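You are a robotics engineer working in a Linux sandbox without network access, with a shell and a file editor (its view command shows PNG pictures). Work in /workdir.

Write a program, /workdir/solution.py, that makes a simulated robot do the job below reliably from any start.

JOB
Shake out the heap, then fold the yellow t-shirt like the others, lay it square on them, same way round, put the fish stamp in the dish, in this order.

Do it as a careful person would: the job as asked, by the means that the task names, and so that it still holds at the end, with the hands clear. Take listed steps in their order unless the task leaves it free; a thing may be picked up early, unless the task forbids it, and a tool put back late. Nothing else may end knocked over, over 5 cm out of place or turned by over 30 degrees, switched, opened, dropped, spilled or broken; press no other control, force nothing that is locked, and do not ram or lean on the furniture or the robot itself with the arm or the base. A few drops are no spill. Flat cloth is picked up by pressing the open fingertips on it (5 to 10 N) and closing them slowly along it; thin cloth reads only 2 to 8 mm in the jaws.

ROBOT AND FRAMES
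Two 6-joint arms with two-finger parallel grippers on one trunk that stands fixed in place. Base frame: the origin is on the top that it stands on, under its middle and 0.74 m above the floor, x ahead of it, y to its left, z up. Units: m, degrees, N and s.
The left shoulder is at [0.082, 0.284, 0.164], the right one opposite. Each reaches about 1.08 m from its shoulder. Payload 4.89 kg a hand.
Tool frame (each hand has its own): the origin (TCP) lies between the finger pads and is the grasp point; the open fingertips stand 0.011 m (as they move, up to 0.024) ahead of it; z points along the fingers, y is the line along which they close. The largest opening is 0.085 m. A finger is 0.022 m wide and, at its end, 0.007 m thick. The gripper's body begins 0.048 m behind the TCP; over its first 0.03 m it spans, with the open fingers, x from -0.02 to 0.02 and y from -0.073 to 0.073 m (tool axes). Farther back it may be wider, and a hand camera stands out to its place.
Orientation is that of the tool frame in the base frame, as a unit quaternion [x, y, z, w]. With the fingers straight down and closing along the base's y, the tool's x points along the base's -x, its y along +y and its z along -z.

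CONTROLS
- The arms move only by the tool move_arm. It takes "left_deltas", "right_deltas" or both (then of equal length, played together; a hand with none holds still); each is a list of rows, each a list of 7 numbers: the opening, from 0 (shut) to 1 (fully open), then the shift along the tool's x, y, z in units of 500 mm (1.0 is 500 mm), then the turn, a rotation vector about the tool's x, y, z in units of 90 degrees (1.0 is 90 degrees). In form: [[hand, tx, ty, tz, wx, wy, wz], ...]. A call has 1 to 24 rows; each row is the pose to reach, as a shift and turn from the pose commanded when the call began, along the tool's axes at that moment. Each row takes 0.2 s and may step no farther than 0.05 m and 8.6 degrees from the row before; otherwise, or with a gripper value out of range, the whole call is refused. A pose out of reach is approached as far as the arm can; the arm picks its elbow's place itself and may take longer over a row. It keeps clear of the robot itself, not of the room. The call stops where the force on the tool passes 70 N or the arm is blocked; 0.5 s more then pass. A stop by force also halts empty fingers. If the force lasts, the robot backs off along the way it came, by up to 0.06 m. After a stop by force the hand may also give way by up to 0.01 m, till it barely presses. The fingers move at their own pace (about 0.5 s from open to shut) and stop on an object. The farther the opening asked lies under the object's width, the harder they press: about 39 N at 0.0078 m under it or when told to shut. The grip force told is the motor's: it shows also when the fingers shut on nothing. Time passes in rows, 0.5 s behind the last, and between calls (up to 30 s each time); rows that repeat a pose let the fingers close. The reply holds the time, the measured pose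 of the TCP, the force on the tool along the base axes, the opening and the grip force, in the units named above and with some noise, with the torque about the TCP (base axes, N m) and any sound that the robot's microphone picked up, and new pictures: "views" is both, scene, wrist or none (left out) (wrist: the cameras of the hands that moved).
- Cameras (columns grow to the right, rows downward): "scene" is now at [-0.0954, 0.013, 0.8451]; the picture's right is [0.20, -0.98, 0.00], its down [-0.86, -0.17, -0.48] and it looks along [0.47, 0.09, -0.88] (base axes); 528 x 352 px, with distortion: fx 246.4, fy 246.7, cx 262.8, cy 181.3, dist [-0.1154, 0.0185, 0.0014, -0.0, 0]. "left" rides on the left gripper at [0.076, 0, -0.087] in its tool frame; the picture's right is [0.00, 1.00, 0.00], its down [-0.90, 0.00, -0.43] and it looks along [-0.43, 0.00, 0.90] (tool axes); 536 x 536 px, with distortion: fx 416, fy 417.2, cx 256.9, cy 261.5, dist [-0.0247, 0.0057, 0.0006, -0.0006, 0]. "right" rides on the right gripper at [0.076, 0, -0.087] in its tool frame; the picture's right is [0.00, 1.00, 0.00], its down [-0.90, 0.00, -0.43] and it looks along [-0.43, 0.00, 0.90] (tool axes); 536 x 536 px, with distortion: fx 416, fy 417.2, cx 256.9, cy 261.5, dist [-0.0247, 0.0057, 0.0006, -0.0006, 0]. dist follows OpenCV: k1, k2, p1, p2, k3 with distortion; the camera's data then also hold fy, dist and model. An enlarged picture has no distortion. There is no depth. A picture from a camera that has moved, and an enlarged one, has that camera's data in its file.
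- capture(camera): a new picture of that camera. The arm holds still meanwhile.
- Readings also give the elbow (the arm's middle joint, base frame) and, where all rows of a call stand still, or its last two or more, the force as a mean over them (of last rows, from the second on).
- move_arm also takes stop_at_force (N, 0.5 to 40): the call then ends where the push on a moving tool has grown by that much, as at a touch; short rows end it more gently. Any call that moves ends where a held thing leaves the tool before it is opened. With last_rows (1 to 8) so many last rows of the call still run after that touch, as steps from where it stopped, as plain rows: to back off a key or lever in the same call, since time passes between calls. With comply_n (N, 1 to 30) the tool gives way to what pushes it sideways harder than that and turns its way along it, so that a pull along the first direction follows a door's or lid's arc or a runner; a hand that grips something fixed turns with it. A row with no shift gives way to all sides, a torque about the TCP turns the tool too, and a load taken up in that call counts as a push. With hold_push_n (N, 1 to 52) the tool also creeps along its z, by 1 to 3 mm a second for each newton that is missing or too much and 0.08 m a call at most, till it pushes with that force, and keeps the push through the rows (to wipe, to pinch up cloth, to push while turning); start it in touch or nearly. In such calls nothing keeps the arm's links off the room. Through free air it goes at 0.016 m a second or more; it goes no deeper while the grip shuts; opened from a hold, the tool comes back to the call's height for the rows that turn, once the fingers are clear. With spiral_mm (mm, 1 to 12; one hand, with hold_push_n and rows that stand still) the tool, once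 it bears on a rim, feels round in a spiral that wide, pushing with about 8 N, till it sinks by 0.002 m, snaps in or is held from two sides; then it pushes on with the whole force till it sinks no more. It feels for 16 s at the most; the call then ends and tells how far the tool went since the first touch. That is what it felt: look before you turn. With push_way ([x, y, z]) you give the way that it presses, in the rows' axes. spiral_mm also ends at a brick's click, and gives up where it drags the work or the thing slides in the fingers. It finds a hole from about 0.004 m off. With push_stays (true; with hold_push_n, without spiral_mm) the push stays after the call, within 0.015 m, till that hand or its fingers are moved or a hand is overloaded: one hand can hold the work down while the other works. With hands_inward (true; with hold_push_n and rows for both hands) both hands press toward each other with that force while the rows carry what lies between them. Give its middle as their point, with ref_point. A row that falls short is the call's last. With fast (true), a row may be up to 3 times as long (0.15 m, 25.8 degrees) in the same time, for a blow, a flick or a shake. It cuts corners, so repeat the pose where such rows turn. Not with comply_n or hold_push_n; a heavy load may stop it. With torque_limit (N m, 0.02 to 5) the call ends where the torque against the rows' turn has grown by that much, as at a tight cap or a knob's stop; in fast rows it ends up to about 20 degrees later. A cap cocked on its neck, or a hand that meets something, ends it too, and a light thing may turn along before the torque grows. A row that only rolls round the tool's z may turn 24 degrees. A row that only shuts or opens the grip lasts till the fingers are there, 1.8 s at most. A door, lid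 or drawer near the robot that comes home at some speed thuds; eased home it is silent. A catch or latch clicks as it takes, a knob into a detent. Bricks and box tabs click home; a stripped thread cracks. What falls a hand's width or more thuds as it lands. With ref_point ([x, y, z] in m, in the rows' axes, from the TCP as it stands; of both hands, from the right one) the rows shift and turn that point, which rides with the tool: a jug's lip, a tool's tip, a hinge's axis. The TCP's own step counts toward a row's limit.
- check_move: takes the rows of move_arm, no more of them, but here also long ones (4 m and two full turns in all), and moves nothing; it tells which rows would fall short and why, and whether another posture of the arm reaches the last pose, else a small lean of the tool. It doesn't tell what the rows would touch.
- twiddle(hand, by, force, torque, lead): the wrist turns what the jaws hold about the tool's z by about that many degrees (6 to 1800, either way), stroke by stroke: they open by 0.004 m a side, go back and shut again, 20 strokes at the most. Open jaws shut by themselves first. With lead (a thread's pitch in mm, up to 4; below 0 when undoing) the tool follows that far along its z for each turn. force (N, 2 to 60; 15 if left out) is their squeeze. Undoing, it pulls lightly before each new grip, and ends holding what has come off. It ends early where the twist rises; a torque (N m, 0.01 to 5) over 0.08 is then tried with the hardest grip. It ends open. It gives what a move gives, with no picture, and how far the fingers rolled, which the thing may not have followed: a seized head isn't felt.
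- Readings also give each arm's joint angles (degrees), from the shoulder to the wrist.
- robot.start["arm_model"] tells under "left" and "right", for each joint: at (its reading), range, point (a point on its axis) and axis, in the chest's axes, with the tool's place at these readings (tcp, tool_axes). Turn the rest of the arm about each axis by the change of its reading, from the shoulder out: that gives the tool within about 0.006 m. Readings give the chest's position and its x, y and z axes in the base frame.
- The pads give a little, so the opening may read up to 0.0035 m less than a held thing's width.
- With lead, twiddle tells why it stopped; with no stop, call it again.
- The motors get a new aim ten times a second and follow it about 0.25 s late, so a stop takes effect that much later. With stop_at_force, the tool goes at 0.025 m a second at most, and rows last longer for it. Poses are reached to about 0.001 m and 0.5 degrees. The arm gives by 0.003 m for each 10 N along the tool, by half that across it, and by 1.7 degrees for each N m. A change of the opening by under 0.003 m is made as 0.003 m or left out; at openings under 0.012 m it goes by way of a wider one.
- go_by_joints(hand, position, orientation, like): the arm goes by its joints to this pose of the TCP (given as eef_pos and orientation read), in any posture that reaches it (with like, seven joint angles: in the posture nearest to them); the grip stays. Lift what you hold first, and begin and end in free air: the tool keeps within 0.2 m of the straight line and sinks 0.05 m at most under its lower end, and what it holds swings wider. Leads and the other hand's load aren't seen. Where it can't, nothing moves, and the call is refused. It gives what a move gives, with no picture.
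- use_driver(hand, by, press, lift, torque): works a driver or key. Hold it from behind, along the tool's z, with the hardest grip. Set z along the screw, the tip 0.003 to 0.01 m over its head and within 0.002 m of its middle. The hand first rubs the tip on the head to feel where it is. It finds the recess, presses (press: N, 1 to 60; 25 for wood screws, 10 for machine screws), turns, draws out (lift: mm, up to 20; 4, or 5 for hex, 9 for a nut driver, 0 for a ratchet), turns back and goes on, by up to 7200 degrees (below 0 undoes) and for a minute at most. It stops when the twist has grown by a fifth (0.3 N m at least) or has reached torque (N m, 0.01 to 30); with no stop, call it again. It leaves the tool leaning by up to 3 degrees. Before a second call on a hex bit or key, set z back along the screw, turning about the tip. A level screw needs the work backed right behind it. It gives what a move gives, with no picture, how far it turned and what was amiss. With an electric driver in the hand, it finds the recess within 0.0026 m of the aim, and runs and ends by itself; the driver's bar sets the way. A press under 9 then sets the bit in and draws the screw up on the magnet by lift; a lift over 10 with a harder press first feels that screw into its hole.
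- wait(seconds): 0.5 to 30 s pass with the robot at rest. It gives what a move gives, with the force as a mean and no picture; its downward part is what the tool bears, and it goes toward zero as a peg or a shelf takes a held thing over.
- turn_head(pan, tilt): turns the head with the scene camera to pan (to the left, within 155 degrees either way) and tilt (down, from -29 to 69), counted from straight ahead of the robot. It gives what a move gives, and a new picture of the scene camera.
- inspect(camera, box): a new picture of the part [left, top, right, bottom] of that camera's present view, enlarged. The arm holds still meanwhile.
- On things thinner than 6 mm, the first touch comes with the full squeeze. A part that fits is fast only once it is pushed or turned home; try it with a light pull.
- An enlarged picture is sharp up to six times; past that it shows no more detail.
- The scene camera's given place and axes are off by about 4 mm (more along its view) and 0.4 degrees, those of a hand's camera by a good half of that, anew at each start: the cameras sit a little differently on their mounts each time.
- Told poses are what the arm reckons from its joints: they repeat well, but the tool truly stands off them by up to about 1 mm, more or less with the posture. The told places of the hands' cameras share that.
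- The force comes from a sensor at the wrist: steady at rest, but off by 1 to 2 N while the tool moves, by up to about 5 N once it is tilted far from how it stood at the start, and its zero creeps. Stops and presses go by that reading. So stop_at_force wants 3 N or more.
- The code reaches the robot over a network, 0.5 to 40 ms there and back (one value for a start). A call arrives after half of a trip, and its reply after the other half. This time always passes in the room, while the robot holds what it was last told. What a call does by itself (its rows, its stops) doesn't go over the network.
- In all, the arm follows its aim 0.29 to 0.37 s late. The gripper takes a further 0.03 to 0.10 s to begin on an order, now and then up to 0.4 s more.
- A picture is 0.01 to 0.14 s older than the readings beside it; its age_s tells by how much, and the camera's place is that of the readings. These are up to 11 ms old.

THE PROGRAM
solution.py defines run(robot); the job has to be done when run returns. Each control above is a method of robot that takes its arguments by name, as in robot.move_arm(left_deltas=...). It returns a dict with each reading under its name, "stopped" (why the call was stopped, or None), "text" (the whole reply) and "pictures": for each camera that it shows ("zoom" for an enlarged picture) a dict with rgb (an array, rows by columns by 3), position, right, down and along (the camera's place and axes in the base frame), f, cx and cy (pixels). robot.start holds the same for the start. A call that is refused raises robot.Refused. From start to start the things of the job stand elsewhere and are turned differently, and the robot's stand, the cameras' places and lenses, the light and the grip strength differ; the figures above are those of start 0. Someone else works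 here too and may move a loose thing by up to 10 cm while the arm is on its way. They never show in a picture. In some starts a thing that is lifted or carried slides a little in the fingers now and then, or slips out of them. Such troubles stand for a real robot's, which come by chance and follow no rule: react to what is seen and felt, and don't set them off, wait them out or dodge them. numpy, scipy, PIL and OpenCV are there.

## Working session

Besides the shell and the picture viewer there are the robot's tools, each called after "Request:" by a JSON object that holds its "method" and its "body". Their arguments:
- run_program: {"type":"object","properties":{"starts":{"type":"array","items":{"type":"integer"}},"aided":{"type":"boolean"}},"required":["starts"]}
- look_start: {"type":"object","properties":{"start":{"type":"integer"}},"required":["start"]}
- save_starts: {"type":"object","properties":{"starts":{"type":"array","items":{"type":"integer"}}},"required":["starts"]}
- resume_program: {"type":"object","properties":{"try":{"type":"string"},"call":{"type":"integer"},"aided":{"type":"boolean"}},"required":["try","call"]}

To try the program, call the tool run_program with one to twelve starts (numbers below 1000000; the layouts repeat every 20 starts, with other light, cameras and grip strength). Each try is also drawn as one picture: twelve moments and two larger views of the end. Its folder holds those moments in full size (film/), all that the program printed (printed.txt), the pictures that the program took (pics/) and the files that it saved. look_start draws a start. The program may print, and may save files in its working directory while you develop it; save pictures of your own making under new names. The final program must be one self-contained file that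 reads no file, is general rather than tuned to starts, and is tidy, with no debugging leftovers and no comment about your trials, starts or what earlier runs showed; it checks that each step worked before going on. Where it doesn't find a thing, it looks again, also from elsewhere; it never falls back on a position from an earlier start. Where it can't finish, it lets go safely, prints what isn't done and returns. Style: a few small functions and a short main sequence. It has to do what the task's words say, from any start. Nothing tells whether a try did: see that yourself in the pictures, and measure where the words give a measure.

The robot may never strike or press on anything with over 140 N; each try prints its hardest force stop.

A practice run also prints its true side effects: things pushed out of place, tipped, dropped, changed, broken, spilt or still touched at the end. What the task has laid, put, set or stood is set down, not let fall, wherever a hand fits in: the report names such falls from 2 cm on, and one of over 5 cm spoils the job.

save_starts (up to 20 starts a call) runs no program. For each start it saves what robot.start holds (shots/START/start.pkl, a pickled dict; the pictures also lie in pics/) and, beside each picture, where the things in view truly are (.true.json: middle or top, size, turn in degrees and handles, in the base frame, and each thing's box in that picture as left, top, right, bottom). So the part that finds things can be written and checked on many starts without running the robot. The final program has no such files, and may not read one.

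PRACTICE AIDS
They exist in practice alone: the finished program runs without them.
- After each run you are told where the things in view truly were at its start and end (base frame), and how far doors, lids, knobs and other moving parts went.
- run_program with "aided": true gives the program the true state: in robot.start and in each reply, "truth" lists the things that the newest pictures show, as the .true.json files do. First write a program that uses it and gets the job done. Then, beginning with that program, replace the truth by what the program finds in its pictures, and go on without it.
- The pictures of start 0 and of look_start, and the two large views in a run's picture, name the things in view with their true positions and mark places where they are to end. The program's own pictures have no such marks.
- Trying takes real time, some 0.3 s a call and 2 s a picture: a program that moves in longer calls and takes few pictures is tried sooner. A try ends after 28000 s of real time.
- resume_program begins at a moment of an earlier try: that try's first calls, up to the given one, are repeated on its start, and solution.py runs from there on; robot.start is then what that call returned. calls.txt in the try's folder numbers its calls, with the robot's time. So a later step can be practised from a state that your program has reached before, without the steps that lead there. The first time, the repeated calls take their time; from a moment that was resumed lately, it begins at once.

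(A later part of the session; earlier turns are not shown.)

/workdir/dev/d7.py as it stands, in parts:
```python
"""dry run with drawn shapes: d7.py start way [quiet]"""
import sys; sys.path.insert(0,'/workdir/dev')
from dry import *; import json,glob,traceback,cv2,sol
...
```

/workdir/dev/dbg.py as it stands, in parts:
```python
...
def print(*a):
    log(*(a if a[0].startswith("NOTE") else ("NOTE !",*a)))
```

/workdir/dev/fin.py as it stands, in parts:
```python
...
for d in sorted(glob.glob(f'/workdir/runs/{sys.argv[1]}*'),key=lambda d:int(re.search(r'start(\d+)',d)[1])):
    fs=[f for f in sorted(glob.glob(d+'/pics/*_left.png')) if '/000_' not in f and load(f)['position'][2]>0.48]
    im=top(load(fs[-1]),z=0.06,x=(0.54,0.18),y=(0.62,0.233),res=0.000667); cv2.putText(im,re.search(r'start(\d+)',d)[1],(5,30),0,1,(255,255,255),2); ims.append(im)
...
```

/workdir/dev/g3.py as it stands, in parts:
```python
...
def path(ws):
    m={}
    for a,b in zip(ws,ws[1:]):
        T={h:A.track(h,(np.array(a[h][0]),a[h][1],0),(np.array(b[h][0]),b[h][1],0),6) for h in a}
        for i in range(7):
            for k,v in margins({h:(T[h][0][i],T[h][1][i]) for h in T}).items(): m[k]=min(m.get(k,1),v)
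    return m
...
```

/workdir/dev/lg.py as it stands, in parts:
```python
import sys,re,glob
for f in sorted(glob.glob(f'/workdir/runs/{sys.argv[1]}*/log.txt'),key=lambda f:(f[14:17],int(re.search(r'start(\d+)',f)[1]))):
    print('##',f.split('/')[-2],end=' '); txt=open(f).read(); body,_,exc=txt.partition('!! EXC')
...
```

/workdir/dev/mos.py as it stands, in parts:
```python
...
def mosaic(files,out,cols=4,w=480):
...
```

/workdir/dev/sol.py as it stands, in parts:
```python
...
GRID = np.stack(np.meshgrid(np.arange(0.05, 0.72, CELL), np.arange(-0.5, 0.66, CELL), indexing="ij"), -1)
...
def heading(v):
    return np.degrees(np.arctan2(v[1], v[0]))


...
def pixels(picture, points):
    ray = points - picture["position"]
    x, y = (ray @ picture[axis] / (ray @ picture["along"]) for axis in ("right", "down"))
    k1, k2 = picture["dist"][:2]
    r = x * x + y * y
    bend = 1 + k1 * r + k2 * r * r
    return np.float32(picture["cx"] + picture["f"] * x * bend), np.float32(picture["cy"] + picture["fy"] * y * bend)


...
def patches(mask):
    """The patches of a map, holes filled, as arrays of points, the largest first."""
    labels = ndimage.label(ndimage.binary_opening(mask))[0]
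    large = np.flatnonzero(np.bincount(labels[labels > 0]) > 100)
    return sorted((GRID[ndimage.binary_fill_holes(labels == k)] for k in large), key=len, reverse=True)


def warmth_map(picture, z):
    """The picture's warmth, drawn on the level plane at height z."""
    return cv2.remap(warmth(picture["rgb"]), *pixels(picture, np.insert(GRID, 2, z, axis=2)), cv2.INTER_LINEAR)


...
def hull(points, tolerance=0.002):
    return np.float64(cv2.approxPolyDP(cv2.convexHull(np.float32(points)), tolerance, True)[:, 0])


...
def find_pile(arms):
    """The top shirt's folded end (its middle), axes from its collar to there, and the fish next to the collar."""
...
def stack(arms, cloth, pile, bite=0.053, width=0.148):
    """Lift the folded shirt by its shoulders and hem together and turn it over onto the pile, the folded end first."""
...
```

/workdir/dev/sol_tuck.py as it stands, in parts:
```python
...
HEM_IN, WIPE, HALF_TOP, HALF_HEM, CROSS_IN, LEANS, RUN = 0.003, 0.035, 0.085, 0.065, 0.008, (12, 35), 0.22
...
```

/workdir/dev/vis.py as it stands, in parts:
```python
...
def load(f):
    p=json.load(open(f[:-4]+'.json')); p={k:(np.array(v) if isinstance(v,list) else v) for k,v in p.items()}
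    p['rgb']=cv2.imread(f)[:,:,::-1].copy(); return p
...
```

View /workdir/pics/m.png

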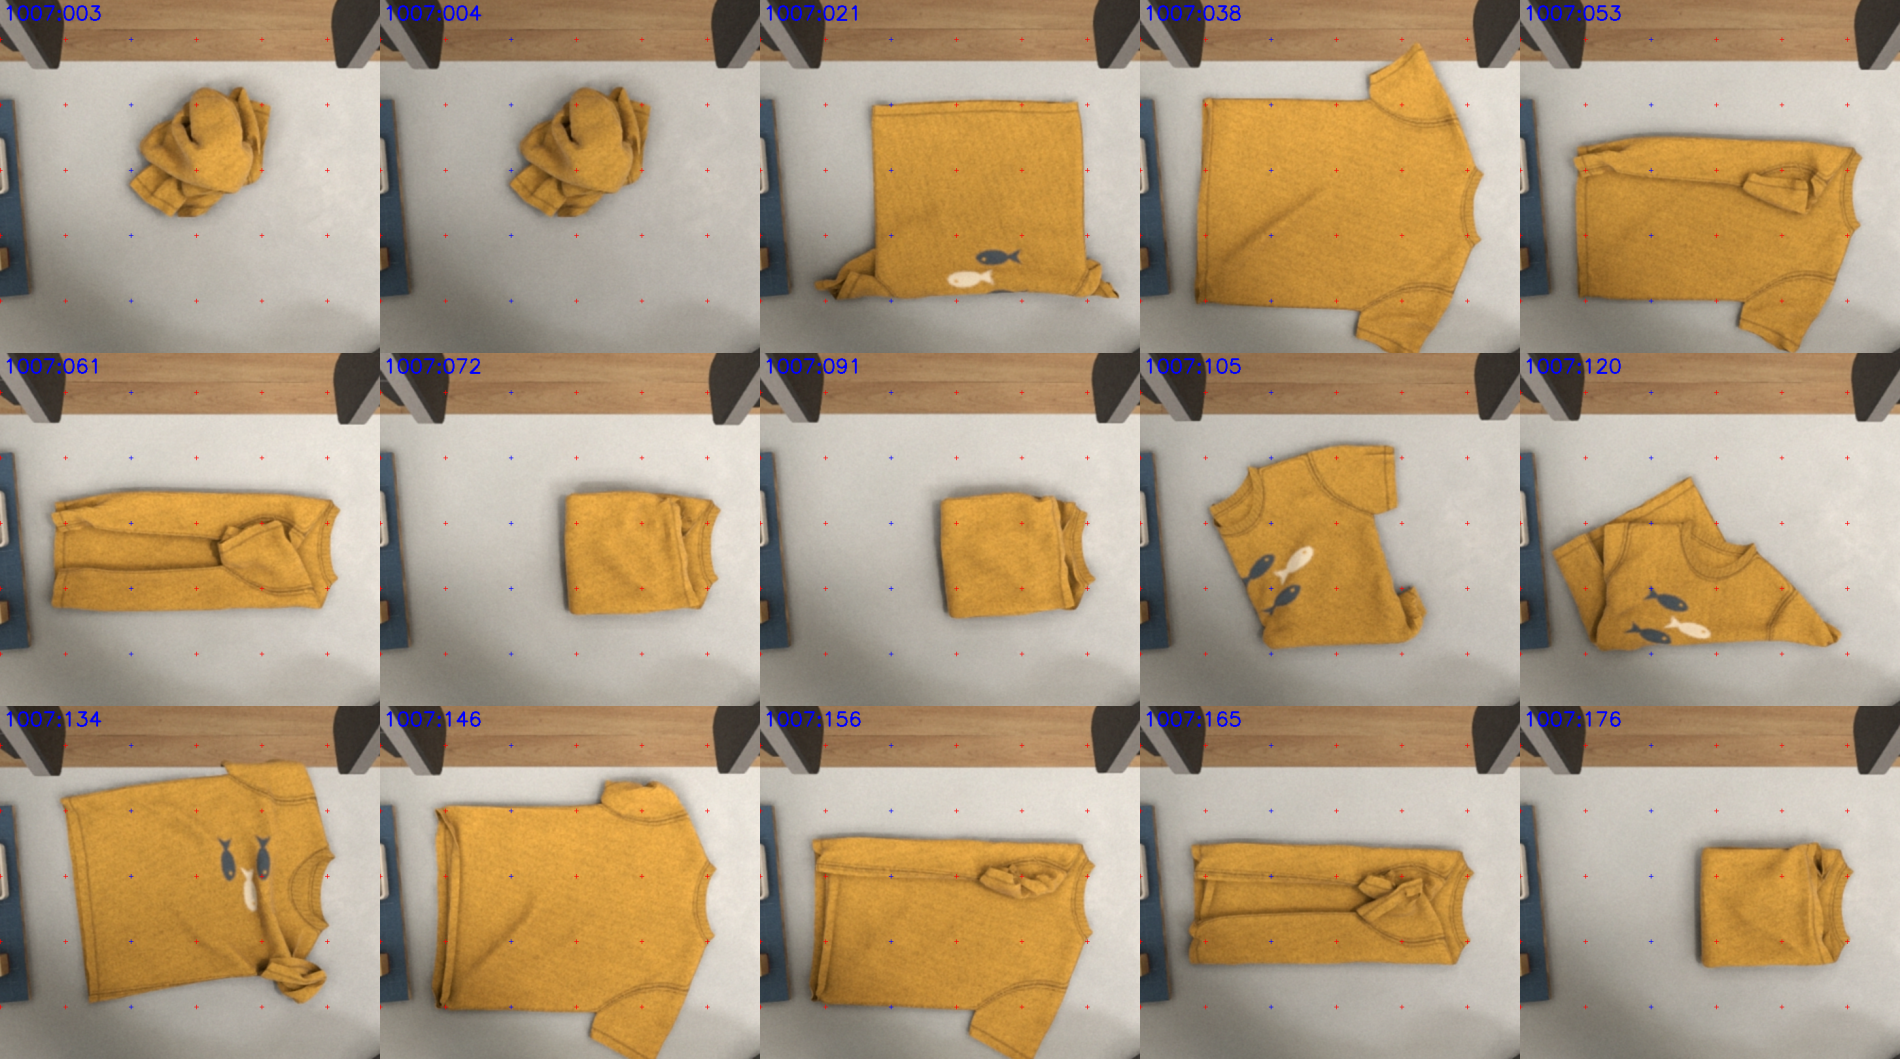

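```bash
cd /workdir; cat dev/vis.py | head -40; cat > dev/meas.py <<'E'
"""meas.py RUN: outline of the pile before (red) and with the laid shirt (green), in the pile's axes"""
import sys,glob,re; sys.path.insert(0,'/workdir/dev')
from vis import *; from mos import mosaic
import sol as S
def cloth(p,z):
    warm=S.warmth_map(p,z); yellow=warm>0.42; f=S.patches(yellow)[0]
    inside=np.zeros_like(yellow); inside[tuple(np.rint((f-S.GRID[0,0])/S.CELL).astype(int).T)]=True
    return f,[q.mean(0) for q in S.patches(inside&~yellow)]
ims=[]
for d in sorted(glob.glob(f'/workdir/runs/{sys.argv[1]}*'),key=lambda d:int(re.search(r'start(\d+)',d)[1])):
    k=re.search(r'start(\d+)',d)[1]
    fs=[f for f in sorted(glob.glob(d+'/pics/*_left.png')) if '/000_' not in f and load(f)['position'][2]>0.48]
    a,b=load(fs[0]),load(fs[-1])
    S.find_cloth=lambda arms,hand,z:cloth(a,z)
    pile=S.find_pile(None)
    (c0,f0),(c1,f1)=cloth(a,0.04),cloth(b,0.06)
    l0,l1=(c0-pile.end)@pile.frame.T,(c1-pile.end)@pile.frame.T
    f0,f1=[(np.array(sorted(f,key=pile.frame[0].dot))-pile.end)@pile.frame.T for f in (f0,f1)]
    over=np.r_[l0.min(0)-l1.min(0),l1.max(0)-l0.max(0)]*1000
    turn=S.heading(f1[-1]-f1[0])-S.heading(f0[-1]-f0[0]) if len(f0)==len(f1) else np.nan
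    print(k,'over collar/right/end/left mm',over.round(0),'print off',((f1[0]-f0[0])*1000).round(0),'turn %.1f'%turn,len(f0),len(f1))
    g=np.stack(np.meshgrid(np.arange(-0.27,0.04,0.0006),np.arange(-0.14,0.14,0.0006),indexing='ij'),-1)
    im=cv2.remap(b['rgb'],*S.pixels(b,np.insert(g@pile.frame+pile.end,2,0.06,axis=2)),cv2.INTER_CUBIC)[...,::-1].copy()
    h=(S.hull(l0)-[-0.27,-0.14])/0.0006
    cv2.polylines(im,[np.int32(h[:,::-1])],True,(0,0,255),1); cv2.putText(im,k,(5,30),0,1,(255,255,255),2); ims.append(im)
mosaic(ims,'/workdir/pics/m.png',4,440)
E
python3 dev/meas.py 032
```

```text
import numpy as np, cv2, json
def load(f):
    p=json.load(open(f[:-4]+'.json')); p={k:(np.array(v) if isinstance(v,list) else v) for k,v in p.items()}
    p['rgb']=cv2.imread(f)[:,:,::-1].copy(); return p
def project(p,pts):
    d=np.asarray(pts,float)-p['position']; z=d@p['along']; x=d@p['right']/z; y=d@p['down']/z
    k1,k2,p1,p2,k3=p.get('dist',np.zeros(5)); r=x*x+y*y; s=1+r*(k1+r*(k2+r*k3))
    u=x*s+2*p1*x*y+p2*(r+2*x*x); v=y*s+p1*(r+2*y*y)+2*p2*x*y
    return np.stack([p['cx']+p['f']*u,p['cy']+p.get('fy',p['f'])*v],-1)
def top(p,z=0.0,x=(0.65,-0.05),y=(0.65,-0.55),res=0.001,grid=True):
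    X,Y=np.meshgrid(np.arange(x[0],x[1],-res),np.arange(y[0],y[1],-res),indexing='ij')
    uv=project(p,np.stack([X,Y,X*0+z],-1)).astype(np.float32)
    im=cv2.remap(p['rgb'],uv[...,0],uv[...,1],cv2.INTER_LINEAR)[:,:,::-1].copy()
    if grid:
        for gx in np.arange(-0.1,0.8,0.1):
            for gy in np.arange(-0.6,0.7,0.1):
                cv2.drawMarker(im,(int(round((y[0]-gy)/res)),int(round((x[0]-gx)/res))),(0,0,255) if abs(gy)>0.01 and abs(gx)>0.01 else (255,0,0),0,7)
    return im
1000 over collar/right/end/left mm [-2.  8. 16. 14.] print off [-1.  6.] turn -4.1 3 3
1001 over collar/right/end/left mm [-2.  1. -2. 14.] print off [-4.  8.] turn -2.5 3 3
1002 over collar/right/end/left mm [ 4.  4. -1.  4.] print off [-10.   4.] turn -4.2 3 3
1003 over collar/right/end/left mm [-4. -1.  8. 18.] print off [-0. -1.] turn 1.0 3 3
1004 over collar/right/end/left mm [-4.  8.  8. 13.] print off [1. 2.] turn 0.9 3 3
1005 over collar/right/end/left mm [-2.  3.  4. 16.] print off [2. 2.] turn -2.1 3 3
1006 over collar/right/end/left mm [-2.  9.  6. 24.] print off [1. 2.] turn -0.6 3 3
1007 over collar/right/end/left mm [-0.  5.  3. -4.] print off [-6. -7.] turn -9.3 3 3
1008 over collar/right/end/left mm [-2.  6.  8. 18.] print off [2. 0.] turn 1.4 3 3
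1009 over collar/right/end/left mm [-2.  4.  5. 25.] print off [ 3. -1.] turn 0.6 3 3
1010 over collar/right/end/left mm [-4.  2. 10. 12.] print off [-1.  5.] turn -3.8 3 3
1011 over collar/right/end/left mm [-3.  6.  3.  3.] print off [-2. -6.] turn 1.1 3 3
```

View /workdir/pics/m.png

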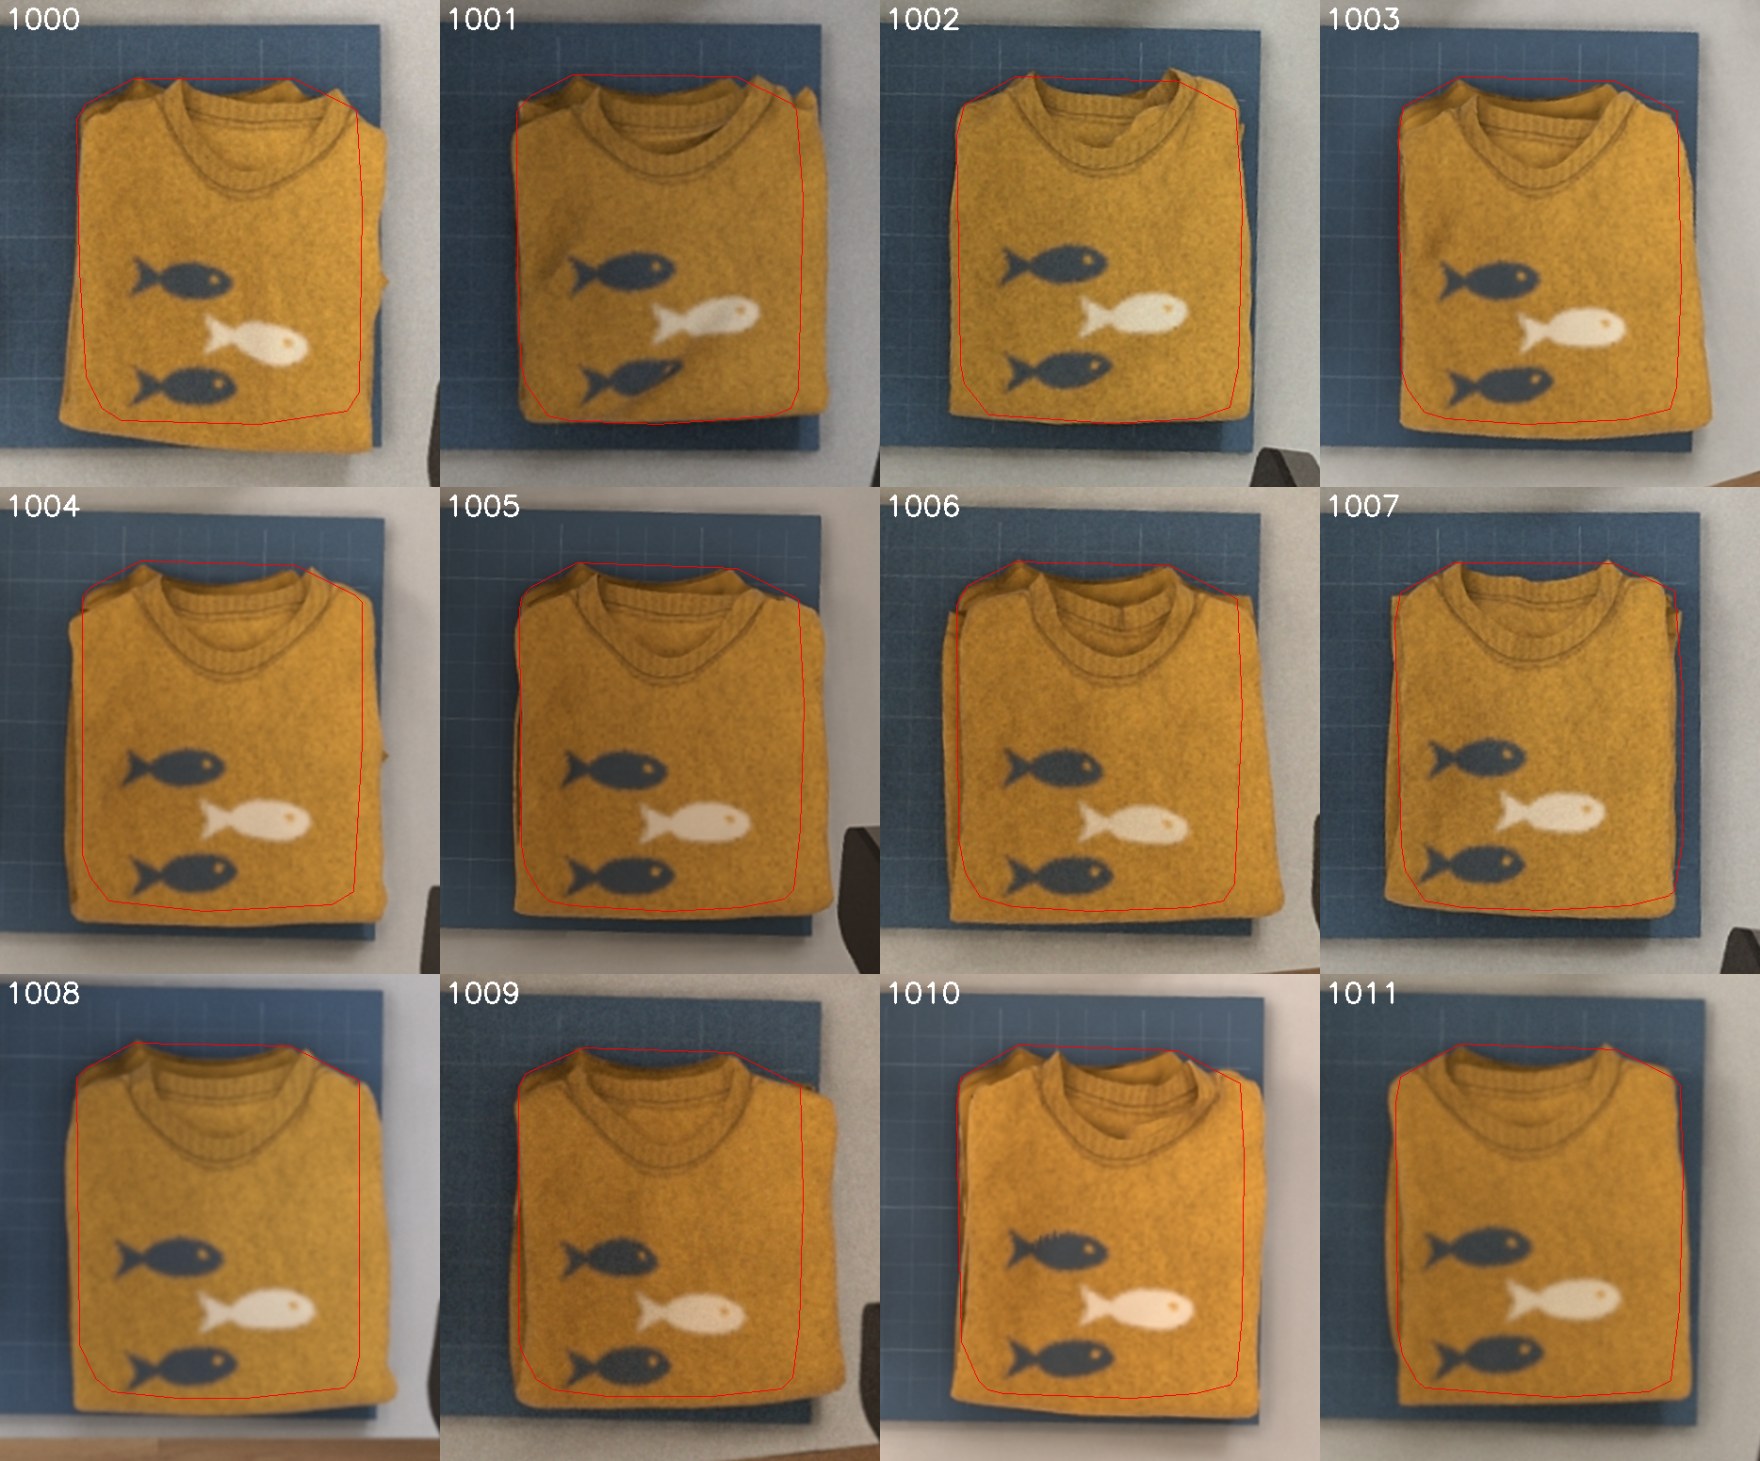

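```bash
cd /workdir; ls; ls shots | head -3; cat shots/0/pics/*scene*.true.json | head -80; ls runs | sed 's/_.*//' | sort -u | tr '\n' ' '; cat runs/030_start100/printed.txt 2>/dev/null | tail -30; ls runs | grep ^030; ls dev
```

```text
dev
log.txt
pics
runs
shots
solution.py
start0
0
1
10
{"time_s": 0.0, "things": [{"name": "yellow t-shirt", "centre": [0.433, -0.096, 0.032], "corners": [[0.531, -0.14, 0.002], [0.362, 0.004, 0.004], [0.332, -0.045, 0.004], [0.481, -0.213, 0.008]], "top_z": 0.111, "own_corners": [[0.354, -0.1, 0.001], [0.426, -0.091, 0.001], [0.482, -0.194, 0.001], [0.378, -0.019, 0.001]], "lies_open": 0.21, "neck": [0.517, -0.118, 0.005], "box": [287, 150, 344, 197]}, {"name": "fish stamp", "centre": [0.276, 0.21, 0.023], "size": [0.05, 0.03, 0.027], "yaw": 90.0, "tilt": 0, "foot_top_z": [0.009, 0.036], "box": [221, 188, 237, 200]}, {"name": "dish", "top": [0.416, 0.21, 0.013], "size": [0.062, 0.077], "yaw": 90.0}, {"name": "folded yellow t-shirt", "centre": [0.371, 0.415, 0.04], "size": [0.189, 0.229, 0.021], "yaw": 91.0, "tilt": 0, "foot_top_z": [0.03, 0.051], "box": [162, 138, 212, 188]}, {"name": "folded yellow t-shirt", "centre": [0.361, 0.411, 0.019], "size": [0.189, 0.229, 0.021], "yaw": 89.0, "tilt": 0, "foot_top_z": [0.007, 0.031], "box": [175, 147, 214, 192]}, {"name": "dish", "centre": [0.416, 0.21, 0.017], "size": [0.07, 0.085, 0.016], "yaw": 90.0, "tilt": 0, "foot_top_z": [0.009, 0.025], "box": [227, 153, 249, 174]}, {"name": "shirt board", "centre": [0.366, 0.345, 0.005], "size": [0.37, 0.3, 0.009], "yaw": 90.0, "tilt": 0, "foot_top_z": [0.0, 0.009], "box": [163, 134, 256, 213]}]}002 003 004 005 006 007 008 009 010 011 012 013 014 015 016 017 018 019 020 021 022 023 024 025 026 027 028 029 030 031 032 030_start112
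030_start113
030_start114
030_start115
030_start116
030_start117
030_start118
030_start119
030_start120
030_start121
030_start122
030_start123
b1.py
c1.py
c2.py
c3.py
c4.py
d10.py
d11.py
d12.py
d6.py
d7.py
d8.py
d9.py
d9h.py
dbg.py
dr.sh
dry.py
e1.py
e2.py
e3.py
e4.py
e5.py
e6.py
e7.py
ed.py
f1.py
fin.py
g1.py
g2.py
g3.py
g4.py
kin.py
lg.py
lib.py
meas.py
mk.sh
mos.py
note.py
p1.py
show.py
sol.py
sol_014.py
sol_019.py
sol_023.py
sol_024.py
sol_025.py
sol_027.py
sol_028.py
sol_030.py
sol_031.py
sol_tuck.py
st.py
st2.py
v1.py
var.py
vis.py
w1.py
w2.py
w3.py
w4.py
x1.py
x2.py
```

```bash
cd /workdir; cat log.txt | tail -30; echo; cat runs/030_start112/printed.txt | cut -c1-420 | tail -30; cat dev/dbg.py; cat dev/mk.sh; cat dev/lg.py dev/b1.py dev/w4.py
```

```text
# ---- development only
import time, builtins, traceback
T0=time.time(); LOG=open("log.txt","w"); CUR={}
def log(*a): builtins.print(*a,file=LOG,flush=True)
KEYS=np.array([[0.5925, 0.368, 0.356], [0.5849, 0.3002, 0.3402], [0.539, 0.1542, 0.3299], [0.5659, 0.2053, 0.2687], [0.63, 0.4463, 0.2833], [0.5842, 0.4032, 0.3228], [0.5423, 0.1434, 0.3475], [0.6403, 0.1749, 0.2736], [0.6218, 0.3712, 0.2891], [0.529, 0.1879, 0.2899], [0.5383, 0.2965, 0.2851], [0.4969, 0.2593, 0.3627], [0.6328, 0.3057, 0.3308], [0.6107, 0.3185, 0.3215], [0.4802, 0.2905, 0.3116], [0.5863, 0.3525, 0.3269], [0.5221, 0.2037, 0.372], [0.5274, 0.1904, 0.3638], [0.6138, 0.2161, 0.3083], [0.6173, 0.3657, 0.3213]])
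class Spy:
    def __init__(s,r):
        s.r=r; s.start=dict(r.start); s.Refused=r.Refused; s.n=0
        s.start.setdefault("arm_model",{h:{"point":[[0.06,y,0]]} for h,y in zip(HANDS,(0.42,-0.42))})
    def __getattr__(s,k):
        def f(**kw):
            o=getattr(s.r,k)(**kw); s.n+=1
            names=[x.name for x in traceback.extract_stack() if x.name in globals() and x.name not in("run","fold_shirt","main")]
            t=[t for t in o.get("truth",[]) if t["name"]=="yellow t-shirt"]
            odd=[l for l in o["text"].split("\n") if l and not l.startswith(("left_","right_","chest","head","clock","stops so far")) and "joints allow" not in l] if k=="move_arm" else []
            log(s.n,"/".join(names),k if k!="move_arm" else "",f"t{o.get('clock')} r{time.time()-T0:.0f}",
                *[f"|{o[h+'_eef_pos']} F{o[h+'_force']} g{o[h+'_finger_gap']*1e3:.1f}/{o[h+'_grasp_force']:.0f}" for h in HANDS if h+"_eef_pos" in o],
                *([f"TRUE {t[0]['own_corners']} {t[0]['neck']} {t[0]['lies_open']} {t[0]['top_z']}"] if t else []),*(["!!",o.get("stopped"),odd] if odd or o.get("stopped") else []))
            if k=="capture" and "check_pile" in names and t: log("BOX",[t[0]["corners"],[(x["centre"],x["yaw"]) for x in o["truth"] if x["name"].startswith("folded")]])
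            return o
        return f
main=run
def run(robot):
    d=np.linalg.norm(KEYS-robot.start.get("left_eef_pos",[0,0,0]),axis=1); v=int(d.argmin()) if d.min()<0.004 else -1
    P=vary(v); globals().update(P); log("VAR",v,{k:x for k,x in P.items() if not callable(x)})
    try: main(Spy(robot))
    except Exception: log("!! EXC",traceback.format_exc()[-700:])
def print(*a):
    log(*(a if a[0].startswith("NOTE") else ("NOTE !",*a)))
cd /workdir; cat dev/sol.py dev/dbg.py dev/note.py dev/var.py > solution.py
import sys,re,glob
for f in sorted(glob.glob(f'/workdir/runs/{sys.argv[1]}*/log.txt'),key=lambda f:(f[14:17],int(re.search(r'start(\d+)',f)[1]))):
    print('##',f.split('/')[-2],end=' '); txt=open(f).read(); body,_,exc=txt.partition('!! EXC')
    for l in body.split('\n'):
        if l.startswith(('VAR','NOTE')): print(l.replace("'",""),end='; '); continue
        g=re.findall(r' g([\d.]+)/(\d+)',l)
        if len(sys.argv)>2 and g and l.split()[1].endswith('pinch') and float(g[0][0])<20: print(l.split()[0],l.split()[1].split('/')[-2],'/'.join(x[0] for x in g),end='; ')
        if '!!' in l and 'as was asked' not in l: print(l.split()[0],l.split()[1],l[l.index('!!'):][:230],end='; ')
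    print(re.findall(r' r(\d+)',body)[-1:],exc.strip().split('\n')[-1][:200])
import glob,re,sys,numpy as np
A=[]
for f in sorted(glob.glob(f'/workdir/runs/{sys.argv[1]}*/log.txt'),key=lambda f:int(re.search(r'start(\d+)',f)[1])):
    L=[l for l in open(f) if l.startswith('BOX')]
    if not L: continue
    c,p=eval(L[-1][4:]); (m,yaw)=max(p,key=lambda p:p[0][2]); a=np.radians(yaw-90); F=np.array([[np.cos(a),np.sin(a)],[-np.sin(a),np.cos(a)]])
    l=(np.array(c)[:,:2]-m[:2])@F.T; l=np.array(sorted(l,key=lambda v:(v[0]>0,v[1]>0))); d=l-np.sign(l)*[0.1145,0.0945]; A.append(d)
    print(f.split('/')[-2][9:].ljust(3),*np.int32(d*1000))
print('near-right near-left far-right far-left'); print(np.round(np.mean(A,0)*1000).ravel(),np.round(np.std(A,0)*1000).ravel())
import glob,re,sys,numpy as np
for f in sorted(glob.glob(f'/workdir/runs/{sys.argv[1]}*/log.txt'),key=lambda f:int(re.search(r'start(\d+)',f)[1])):
    out=[]
    for l in open(f):
        m=re.search(r'TRUE (\[\[.*?\]\]) (\[.*?\]) (\S+) (\S+)',l)
        if not m or '|' not in l: continue
        n=l.split()[1]; c=np.array(eval(m[1])); k=np.array(eval(m[2]))
        if n in('fold_in_half/fold_over','fold_in_half/fold_over/let_go'): out.append(f"{n[-4:]} {np.int32((c[:2,1]-k[1])*1000)}")
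        if n=='stack/let_go': out.append(f"pile {np.int32((c[:2,0]-k[0])*1000)} z{k[2]}")
        last=f"top {m[4]} neck {k[2]}"
    print(f.split('/')[-2][9:],*out,last)
```

```bash
cd /workdir; cmp dev/sol.py solution.py; for r in 028 030 031; do echo == $r; python3 dev/b1.py $r; done; echo; python3 dev/meas.py 030; cat dev/note.py; cat dev/var.py; diff dev/sol_030.py dev/sol.py
```

```text
== 028
0   [35 -2] [33 -5] [0 0] [ 3 -5]
1   [48  0] [38  0] [5 2] [2 9]
2   [47  2] [35  1] [5 0] [6 0]
4   [36 10] [31 -2] [-17  17] [0 4]
5   [40  0] [31 -4] [ 8 -8] [ 11 -10]
7   [36 -6] [ 27 -10] [ -3 -14] [0 4]
8   [21  8] [38 -4] [ -5 -12] [  6 -14]
10  [31 -4] [34 -4] [ -1 -11] [ 0 -2]
11  [43  0] [34 -5] [13  4] [6 5]
12  [44  5] [ 37 -10] [9 1] [4 1]
13  [36  1] [28 -7] [-3  6] [ 1 -6]
15  [38  0] [30 -8] [-2  2] [-10   5]
near-right near-left far-right far-left
[38.  1. 33. -5.  1. -1.  3. -1.] [7. 5. 3. 4. 8. 9. 5. 7.]
== 030
112 [23 -3] [27 -9] [-4 -1] [-9 -8]
113 [33  0] [22 -9] [ -5 -11] [ -3 -10]
114 [25  0] [21 -5] [-4 -4] [-5 -1]
115 [33 -8] [ 13 -18] [-5 -7] [-7 -6]
116 [31 -3] [ 26 -12] [ -4 -11] [-8 -2]
117 [33 -3] [33 -8] [-12 -11] [-5 -3]
118 [41 -7] [ 37 -11] [  5 -15] [ 14 -16]
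119 [27 10] [22 -9] [-8 -3] [-6  2]
120 [ 1 17] [15 -8] [-23 -13] [-9 -2]
121 [26  8] [ 14 -15] [ 7 10] [-9  0]
122 [27 -2] [37  3] [ -7 -18] [2 3]
123 [26 -4] [ 30 -12] [-11 -18] [ -2 -17]
near-right near-left far-right far-left
[ 28.   0.  25. -10.  -6.  -9.  -4.  -5.] [9. 8. 8. 5. 8. 8. 7. 7.]
== 031
0   [21 -6] [23 -9] [-10 -10] [-7  0]
1   [33 10] [ 14 -10] [0 2] [-11   8]
2   [33  8] [20 -9] [3 2] [0 2]
3   [30 -3] [35 -3] [ 0 -4] [0 3]
4   [33  6] [35  7] [-4 -3] [0 2]
5   [24  7] [19 -6] [-17  -7] [-8 -2]
7   [13  4] [19  3] [-20  -6] [-20   0]
8   [24  4] [31 -3] [-11  -7] [-4 -8]
10  [18  4] [43 -3] [-16 -14] [  9 -28]
11  [24  1] [ 23 -18] [-7 -8] [ 2 -9]
near-right near-left far-right far-left
[26.  4. 27. -5. -9. -6. -4. -3.] [ 6.  5.  9.  7.  8.  5.  8. 10.]

112 over collar/right/end/left mm [-4. 10.  4.  6.] print off [ 4. -7.] turn 1.4 3 3
113 over collar/right/end/left mm [-2. 11.  6.  2.] print off [-2. -4.] turn -4.4 3 3
114 over collar/right/end/left mm [3. 7. 4. 9.] print off [-3. -2.] turn -0.9 3 3
115 over collar/right/end/left mm [ 2. 16.  4.  2.] print off [-2. -5.] turn -1.2 3 3
116 over collar/right/end/left mm [-2. 14.  4.  4.] print off [-2. -8.] turn -1.9 3 3
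117 over collar/right/end/left mm [-3. 12.  6. 10.] print off [ 1. -7.] turn -4.5 3 3
118 over collar/right/end/left mm [-4. 16. 18. -2.] print off [ 4. -9.] turn -3.9 3 3
119 over collar/right/end/left mm [-1.  2.  4. 12.] print off [-3.  1.] turn -2.8 3 3
120 over collar/right/end/left mm [ 0. 12. -4. 10.] print off [-2. -9.] turn nan 3 2
121 over collar/right/end/left mm [-2. 11. 10. 10.] print off [-1. -5.] turn 2.3 3 3
122 over collar/right/end/left mm [-1. 19.  9. 11.] print off [-5. -8.] turn -5.3 3 3
123 over collar/right/end/left mm [-4. 16.  1. -5.] print off [  4. -16.] turn -1.0 3 3
_fc,_fp,PILE=find_cloth,find_pile,[]
def find_pile(a):
    PILE.clear(); p=_fp(a); PILE.append(p); return p
def find_cloth(arms,hand,z=0.0):
    c,f=_fc(arms,hand,z); who=traceback.extract_stack()[-2].name
    if who=="check_shape":
        l=shirt_frame(c)[2]; e=l[:,0].max(); log("NOTE",np.int32(1000*np.array([e,*[np.ptp(span(l,at)) for at in (e-0.14,e-0.03)],np.ptp(l[:,1])])))
    if who=="smooth" and f: p=PILE[0]; log("NOTE pull",np.int32(1000*p.frame@(min(f,key=p.frame[0].dot)-p.fish)))
    if who=="check_pile": p=PILE[0]; l=(c-p.end)@p.frame.T; log("NOTE off",np.int32(1000*(np.array([l.min(0),l.max(0)])-[[-0.229,-0.095],[0,0.095]]).ravel()))
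    return c,f
def once(name,nth,act,caller=None):
    f=globals()[name]; n=[0]
    def g(arms,*a,**k):
        if caller is None or caller in [x.name for x in traceback.extract_stack()]:
            n[0]+=1
            if n[0]==nth: log("NOTE FORCED",name,nth,caller); return act(f,arms,*a,**k)
        return f(arms,*a,**k)
    return {name:g}
def fail(f,arms,*a,**k): raise Failed("forced")
def slip(h):
    def act(f,arms,*a,**k): arms.go({h:(None,None,0.4)},{h:(None,None,0.4)},{h:(None,None,0.4)}); arms.go({h:(None,None,0)}); return f(arms,*a,**k)
    return act
def shape(f,arms,l,w,z): return f(arms,0.1,w,z)
def off(f,arms,p): 
    g=globals(); fc=g["find_cloth"]; g["find_cloth"]=lambda *a:(fc(*a)[0],[])
    try: f(arms,p)
    finally: g["find_cloth"]=fc
def vary(v):
    return {"put_stamp":lambda a:0,**[lambda:once("check_hold",1,fail,"lay_flat"),lambda:once("check_shape",1,shape),lambda:once("check_shape",2,shape),lambda:once("check_shape",3,shape),lambda:once("check_shape",4,shape),
      lambda:once("check_pile",1,off),lambda:once("shake",2,slip("right")),lambda:once("shake",2,slip("left")),lambda:once("shake",1,slip("right")),lambda:once("check_hold",1,fail,"stack"),
      lambda:once("check_hold",1,slip("left"),"stack"),lambda:once("check_pile",1,off)][v%12]()}
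4c4
< from itertools import cycle
---
> from itertools import cycle, product
14c14
< LAYER = 0.0008      # one layer of cloth in the jaws
---
> LAYER = 0.0007      # one layer of cloth in the jaws
57c57
< def pair(middle, z, width, turn=0, trail=0, leans=(0, 0), grip=None):
---
> def pair(middle, z, width, turn=0, trail=0, leans=(0, 0)):
60c60
<     return {hand: ([*middle, z] + side * half, attitude(turn, ahead, -side * lean, -90 * side), grip)
---
>     return {hand: ([*middle, z] + side * half, attitude(turn, ahead, -side * lean, -90 * side), None)
76c76
<         self.pose = {h: (*self.measured(h), 1.0) for h in HANDS}
---
>         self.pose = {h: self.measured(h) for h in HANDS}
80c80,81
<         return self.state[hand + "_eef_pos"] + rot.apply([0, 0, FINGER]), rot
---
>         opening = 0 if self.state[hand + "_grasp_force"] > 2 else min(self.gap(hand) / 0.085, 1)
>         return self.state[hand + "_eef_pos"] + rot.apply([0, 0, FINGER]), rot, opening
134,135c135,137
<                 rows[hand + "_deltas"] = np.hstack([grips[part].clip(0, 1), back.apply(places[part] - places[first]) / 0.5,
<                                                     (back * rots[part]).as_rotvec(degrees=True) / 90]).tolist()
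---
>                 shifts = back.apply(places[part] - places[first]) / 0.5
>                 turns = (back * rots[part]).as_rotvec(degrees=True) / 90
>                 rows[hand + "_deltas"] = np.hstack([grips[part].clip(0, 1), shifts, turns]).tolist()
142c144
<                 self.pose.update({h: (*self.measured(h), tracks[h][2][first, 0]) for h in tracks})
---
>                 self.pose.update({h: self.measured(h) for h in tracks})
154c156
< def pinch(arms, spots, opening=0.45, clear=0.06, layers=1, sweep=0):
---
> def pinch(arms, spots, opening=0.45, clear=0.06, layers=2, sweep=0):
158a161,165
>     def pose(hand, z, grip):
>         tip, rot, _ = spots[hand]
>         ahead = (sweep if hand == "left" else -sweep) * 0.0425 * np.clip(grip - 0.18, 0, opening - 0.18)
>         return tip + [*rot.apply([0, ahead, 0])[:2], z + 0.009 * abs(rot.apply([1, 0, 0])[2])], rot, grip
> 
160,162c167
<         ahead = dict(zip(HANDS, sweep * 0.0425 * np.clip(grip - 0.18, 0, opening - 0.18) * np.array([1, -1])))
<         return {h: (tip + rot.apply([0, ahead[h], 0]) * [1, 1, 0] + [0, 0, z + 0.009 * abs(rot.apply([1, 0, 0])[2])], rot, grip)
<                 for h, (tip, rot, _) in spots.items() if h in hands}
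---
>         return {h: pose(h, z, grip) for h in hands}
165a171
>         grips = wide, wide, *np.linspace(wide, 0.18, 5), 0
167,168c173
<             arms.go(way(0.008, wide, empty),
<                     *[way(-0.001 - 0.012 * grip ** 2.5, grip, empty) for grip in (wide, wide, *np.linspace(wide, 0.18, 5), 0)])
---
>             arms.go(way(0.008, wide, empty), *[way(-0.001 - 0.012 * grip ** 2.5, grip, empty) for grip in grips])
181c186
<     """Open the hands and leave; while they gain rise, the fingertips swing out by brush to lay the pinched edge down."""
---
>     """Open and leave; on the first rise the fingertips swing out by brush, to lay the pinched edge down."""
263,266c268,270
< def farthest_tips(cloth):
<     tips = hull(cloth)
<     apart = np.linalg.norm(tips[:, None] - tips, axis=2)
<     return tips[list(np.unravel_index(apart.argmax(), apart.shape))]
---
> def in_reach(a, b):
>     """Far to the right, the arms would meet over two spots that lie behind one another."""
>     return a[1] + b[1] > -0.46 or abs(a[1] - b[1]) > abs(a[0] - b[0])
269,272c273,279
< def neighbouring_tips(cloth):
<     """The ends of the side that is most nearly as long as a hem or a side seam."""
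<     tips = hull(cloth, 0.02)
<     return min(zip(tips, np.roll(tips, 1, axis=0)), key=lambda ends: abs(np.linalg.norm(ends[0] - ends[1]) - 0.32))
---
> def choose_tips(cloth, rule):
>     """Two tips: those farthest apart, the foremost and the farthest from it, or the ends of a side as long as a hem."""
>     tips, corners = hull(cloth), hull(cloth, 0.02)
>     pairs, length = {"farthest": (product(tips, tips), 1),
>                      "foremost": (product([tips[tips[:, 0].argmax()]], tips), 1),
>                      "side": (zip(corners, np.roll(corners, 1, axis=0)), 0.3)}[rule]
>     return min(pairs, key=lambda ends: (not in_reach(*ends), abs(np.linalg.norm(ends[0] - ends[1]) - length)))
289c296
<         if 0.27 < widths[0] < 0.35 and flaw < best[0]:
---
>         if 0.298 < widths[0] < 0.35 and flaw < best[0]:
312,313c319,330
< def left_first(points):
<     return sorted(points, key=lambda point: -point @ [0.42, 0.9])
---
> def take(arms, spots, clear):
>     """Pinch two spots; where they lie behind one another, the wrists lean apart."""
>     left, right = sorted(spots, key=lambda spot: -spot @ [0.17, 1])
>     lean = np.interp(abs(heading(left - right) - 90), [35, 70], [0, 12])
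>     pinch(arms, pair_at(left, right, leans=(lean, lean)), clear=clear)
> 
> 
> def draw_in(arms, width, edge, y):
>     """Let the held cloth hang beyond the table's edge, draw it in over the edge and let go."""
>     arms.go(pair((edge + 0.07, y), 0.31, width), pair((edge + 0.05, y), 0.125, width),
>             pair((edge - 0.08, y), 0.037, width, trail=-20), pair((edge - 0.335, y), 0.02, width, trail=-30))
>     let_go(arms)
316,320c333,337
< def spread(arms, tips, edge, border):
<     """Take the cloth by two tips, stretch and shake it, and draw it in over the table's edge."""
<     left, right = left_first(tips)
<     inward, apart, y = 0.02 * unit(right - left), np.linalg.norm(right - left) - 0.04, border - 0.26
<     pinch(arms, pair_at(left + inward, right - inward), clear=0.12)
---
> def spread(arms, tips, edge, y):
>     """Take the cloth by two tips, stretch and shake it, and lay it out."""
>     inward = 0.02 * unit(tips[1] - tips[0])
>     take(arms, (tips[0] + inward, tips[1] - inward), clear=0.12)
>     apart = arms.apart()
329,331c346
<     arms.go(pair((edge + 0.07, y), 0.31, width), pair((edge + 0.05, y), 0.125, width),
<             pair((edge - 0.08, y), 0.037, width, trail=-20), pair((edge - 0.44 + width / 4, y), 0.02, width, trail=-30))
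<     let_go(arms)
---
>     draw_in(arms, width, edge, y)
336,338c351,352
<     left, right = left_first(hem)
<     pinch(arms, pair_at(left, right))
<     width, x, end = np.linalg.norm(left - right) - 0.003, edge - 0.222, min(border - 0.05, 0.1)
---
>     take(arms, hem, clear=0.06)
>     width, x, end = arms.apart() - 0.003, edge - 0.222, min(border - 0.05, 0.1)
344,346c358,362
<         return pair((x, end - behind), z, width, 90 * way, -way * trail * np.array([1, 0.7])[::way], (-trail / 4, 0)[::way])
<     arms.go(pair((edge - 0.13, -0.08), 0.45, width, 45 * way, -25 * way), along(0.32, 0.45, 50), along(0.46, 0.435, 60),
<             along(0.40, 0.375, 60), along(0.22, 0.185, 45), along(0.065, 0.038, 25), along(0.03, 0.02, 14), along(0, 0.006, 8))
---
>         trails, leans = -way * trail * np.array([1, 0.7])[::way], (-trail / 4, 0)[::way]
>         return pair((x, end - behind), z, width, 90 * way, trails, leans)
>     arms.go(pair((edge - 0.13, -0.08), 0.45, width, 45 * way, -25 * way), along(0.32, 0.45, 50),
>             along(0.46, 0.435, 60), along(0.40, 0.375, 60), along(0.22, 0.185, 45),
>             along(0.065, 0.038, 25), along(0.03, 0.02, 14), along(0, 0.006, 8))
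364,365c380,381
< def check_shape(arms, length, width, z):
<     """The shirt on the table, which has to lie print down at the given size."""
---
> def check_shape(arms, length, width, z, sleeves=0):
>     """The shirt on the table, which has to lie print down at the given size, with so many sleeves standing out."""
369,371c385,388
<     widths = [np.ptp(span(local, at)) for at in (end - 0.14, end - 0.03)] + [np.ptp(local[:, 1])] * (width < 0.2)
<     require(not fishes and abs(end - length) < 0.02 and abs(np.array(widths) - width).max() < 0.028,
<             "the shirt does not lie straight")
---
>     widths = np.array([np.ptp(span(local, at)) for at in (end - 0.14, end - 0.03)])
>     overall = np.ptp(local[:, 1]) - 0.06 * sleeves
>     require(not fishes and abs(end - length) < 0.02 and abs(widths - width).max() < 0.028
>             and abs(overall - width) < 0.028 * (1 + sleeves), "the shirt does not lie straight")
380c397,398
<         return {h: (a + done * (b - a) + [0, 0, rise * np.linalg.norm(b - a) / 2], first * (first.inv() * last) ** done, None)
---
>         return {h: (a + done * (b - a) + [0, 0, rise * np.linalg.norm(b - a) / 2],
>                     first * (first.inv() * last) ** done, None)
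415c433
<     """Of the top shirt: the middle of its folded end, axes from its collar to there, and the fish next to the collar."""
---
>     """The top shirt's folded end (its middle), axes from its collar to there, and the fish next to the collar."""
428c446
<     return pair(pile.end - near * pile.frame[0], z, width, heading(pile.frame[0]), trail, (13, 12 + trail / 5))
---
>     return pair(pile.end + [-near, 0.003] @ pile.frame, z, width, heading(pile.frame[0]), trail, (13, 12 + trail / 5))
435c453
<     pinch(arms, pair(middle, 0, width, heading(-frame[0]), -8, (20, -8)), bite / 0.085 + 0.04, layers=6, sweep=1)
---
>     pinch(arms, pair(middle, 0, width, heading(-frame[0]), -8, (20, -8)), bite / 0.085 + 0.04, layers=7, sweep=1)
437c455
<     check_hold(arms, layers=5)
---
>     check_hold(arms, layers=6)
452a471,475
> def print_offset(fishes, pile):
>     """How far ahead and to the left of the pile's print that of the laid shirt lies."""
>     return pile.frame @ (min(fishes, key=pile.frame[0].dot, default=pile.end) - pile.fish)
> 
> 
454c477
<     """Stroke collar and shoulders out, draw the top half back until its print lies like the pile's, and pat it flat."""
---
>     """Stroke the collar out, draw the top half back until its print lies like the pile's, and flatten the rest."""
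457,458c480
<         fishes = find_cloth(arms, "left", 0.07)[1]
<         ahead, left = pile.frame @ (min(fishes, key=pile.frame[0].dot, default=pile.fish) - pile.fish)
---
>         ahead, left = print_offset(find_cloth(arms, "left", 0.07)[1], pile)
469c491
<     """The shirt has to lie print up within the pile's edges; if it does not, it is taken up again."""
---
>     """The shirt's edges and print have to lie where the pile's do; if they do not, it is taken up again."""
473c495
<     if abs(off).max() > 0.025 or not fishes:
---
>     if max(abs(off).max(), abs(print_offset(fishes, pile)).max()) > 0.025:
475c497
<         arms.go(arms.shifted((0.1, 0, 0.2)))
---
>         arms.go(arms.shifted((0.04, -0.08, 0.25)))
479c501
< def shake_out(arms, edge, border, choices):
---
> def shake_out(arms, edge, border, rules):
483c505,507
<         spread(arms, next(choices)(cloth[(cloth[:, 0] < edge) & (cloth[:, 1] < border - 0.01)]), edge, border)
---
>         on_table = cloth[(cloth[:, 0] < edge) & (cloth[:, 1] < border - 0.01)]
>         require(len(on_table) > 100, "the shirt is not on the free table")
>         spread(arms, choose_tips(on_table, next(rules)), edge, border - 0.26)
486c510
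<         if hem is not None and hem[:, 0].max() < edge - 0.005:
---
>         if hem is not None and hem[:, 0].max() < edge - 0.005 and in_reach(*hem):
491,492c515,516
< def put_back(arms, edge, border):
<     """Lay what the hands still carry on the free table, and let go."""
---
> def put_back(arms, edge, y):
>     """Lay what the hands may still carry on the free table, and let go."""
494,500c518,522
<     with suppress(Failed):
<         if height > 0.05 and any(arms.holds(h) for h in HANDS):
<             width, y = min(arms.apart(), 0.4), border - 0.26
<             arms.go(arms.shifted((0, 0, max(0.25 - height, 0))), pair((edge - 0.12, y), 0.42, width),
<                     pair((edge - 0.3, y), 0.02, width, trail=-30))
<     with suppress(Failed):
<         let_go(arms)
---
>     if height < 0.05 or all(grip for _, _, grip in arms.pose.values()):
>         return let_go(arms)
>     width = arms.apart() if all(arms.holds(h) for h in HANDS) else 0.17
>     arms.go(arms.shifted((0, 0, max(0.25 - height, 0))), pair((edge - 0.12, y), 0.42, width))
>     draw_in(arms, width, edge, y)
505c527
<     choices = cycle([farthest_tips, neighbouring_tips])
---
>     rules = cycle(["farthest", "foremost", "foremost", "foremost", "side", "foremost"])
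508,510c530,532
<             shake_out(arms, edge, border, choices)
<             fold_side(arms, check_shape(arms, 0.438, 0.32, 0), 1, edge)
<             fold_side(arms, check_shape(arms, 0.436, 0.252, 0.005), -1, edge)
---
>             shake_out(arms, edge, border, rules)
>             fold_side(arms, check_shape(arms, 0.438, 0.32, 0, sleeves=2), 1, edge)
>             fold_side(arms, check_shape(arms, 0.436, 0.252, 0.005, sleeves=1), -1, edge)
518,519c540,542
<             put_back(arms, edge, border)
<     raise Failed("the shirt is not folded")
---
>             with suppress(Failed):
>                 put_back(arms, edge, border - 0.26)
>     raise Failed("no attempt at the shirt worked")
539,541c562,564
<     found = (find_box(ndimage.binary_closing(warm > level, iterations=2) & ~ndimage.binary_dilation(shirts, iterations=2), (0.05, 0.033))
<              for level in (0.15, 0.1, 0.2, 0.05))
<     return next(filter(None, found), None)
---
>     free = ~ndimage.binary_dilation(shirts, iterations=2)
>     masks = (ndimage.binary_closing(warm > level, iterations=2) & free for level in (0.15, 0.1, 0.2, 0.05))
>     return next(filter(None, (find_box(mask, (0.05, 0.033)) for mask in masks)), None)
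568c591
<     """Take the stamp by its sides or its ends, carry it low and set it lengthwise in the dish, or back if that has gone."""
---
>     """Take the stamp by its sides or ends, carry it low and set it in the dish, or back if the dish has gone."""
609,616c632,638
<     steps = {"the shirt is not folded onto the pile": fold_shirt, "the stamp is not in the dish": put_stamp}
<     for undone, step in list(steps.items()):
<         try:
<             step(arms)
<             del steps[undone]
<         except Failed as why:
<             print(f"Stopped because {why}: {' and '.join(steps)}.")
<             break
---
>     undone = ["folding the shirt onto the pile", "putting the stamp in the dish"]
>     try:
>         fold_shirt(arms)
>         undone.pop(0)
>         put_stamp(arms)
>     except Failed as why:
>         print(f"Stopped because {why}. Not done: {' and '.join(undone)}.")
```

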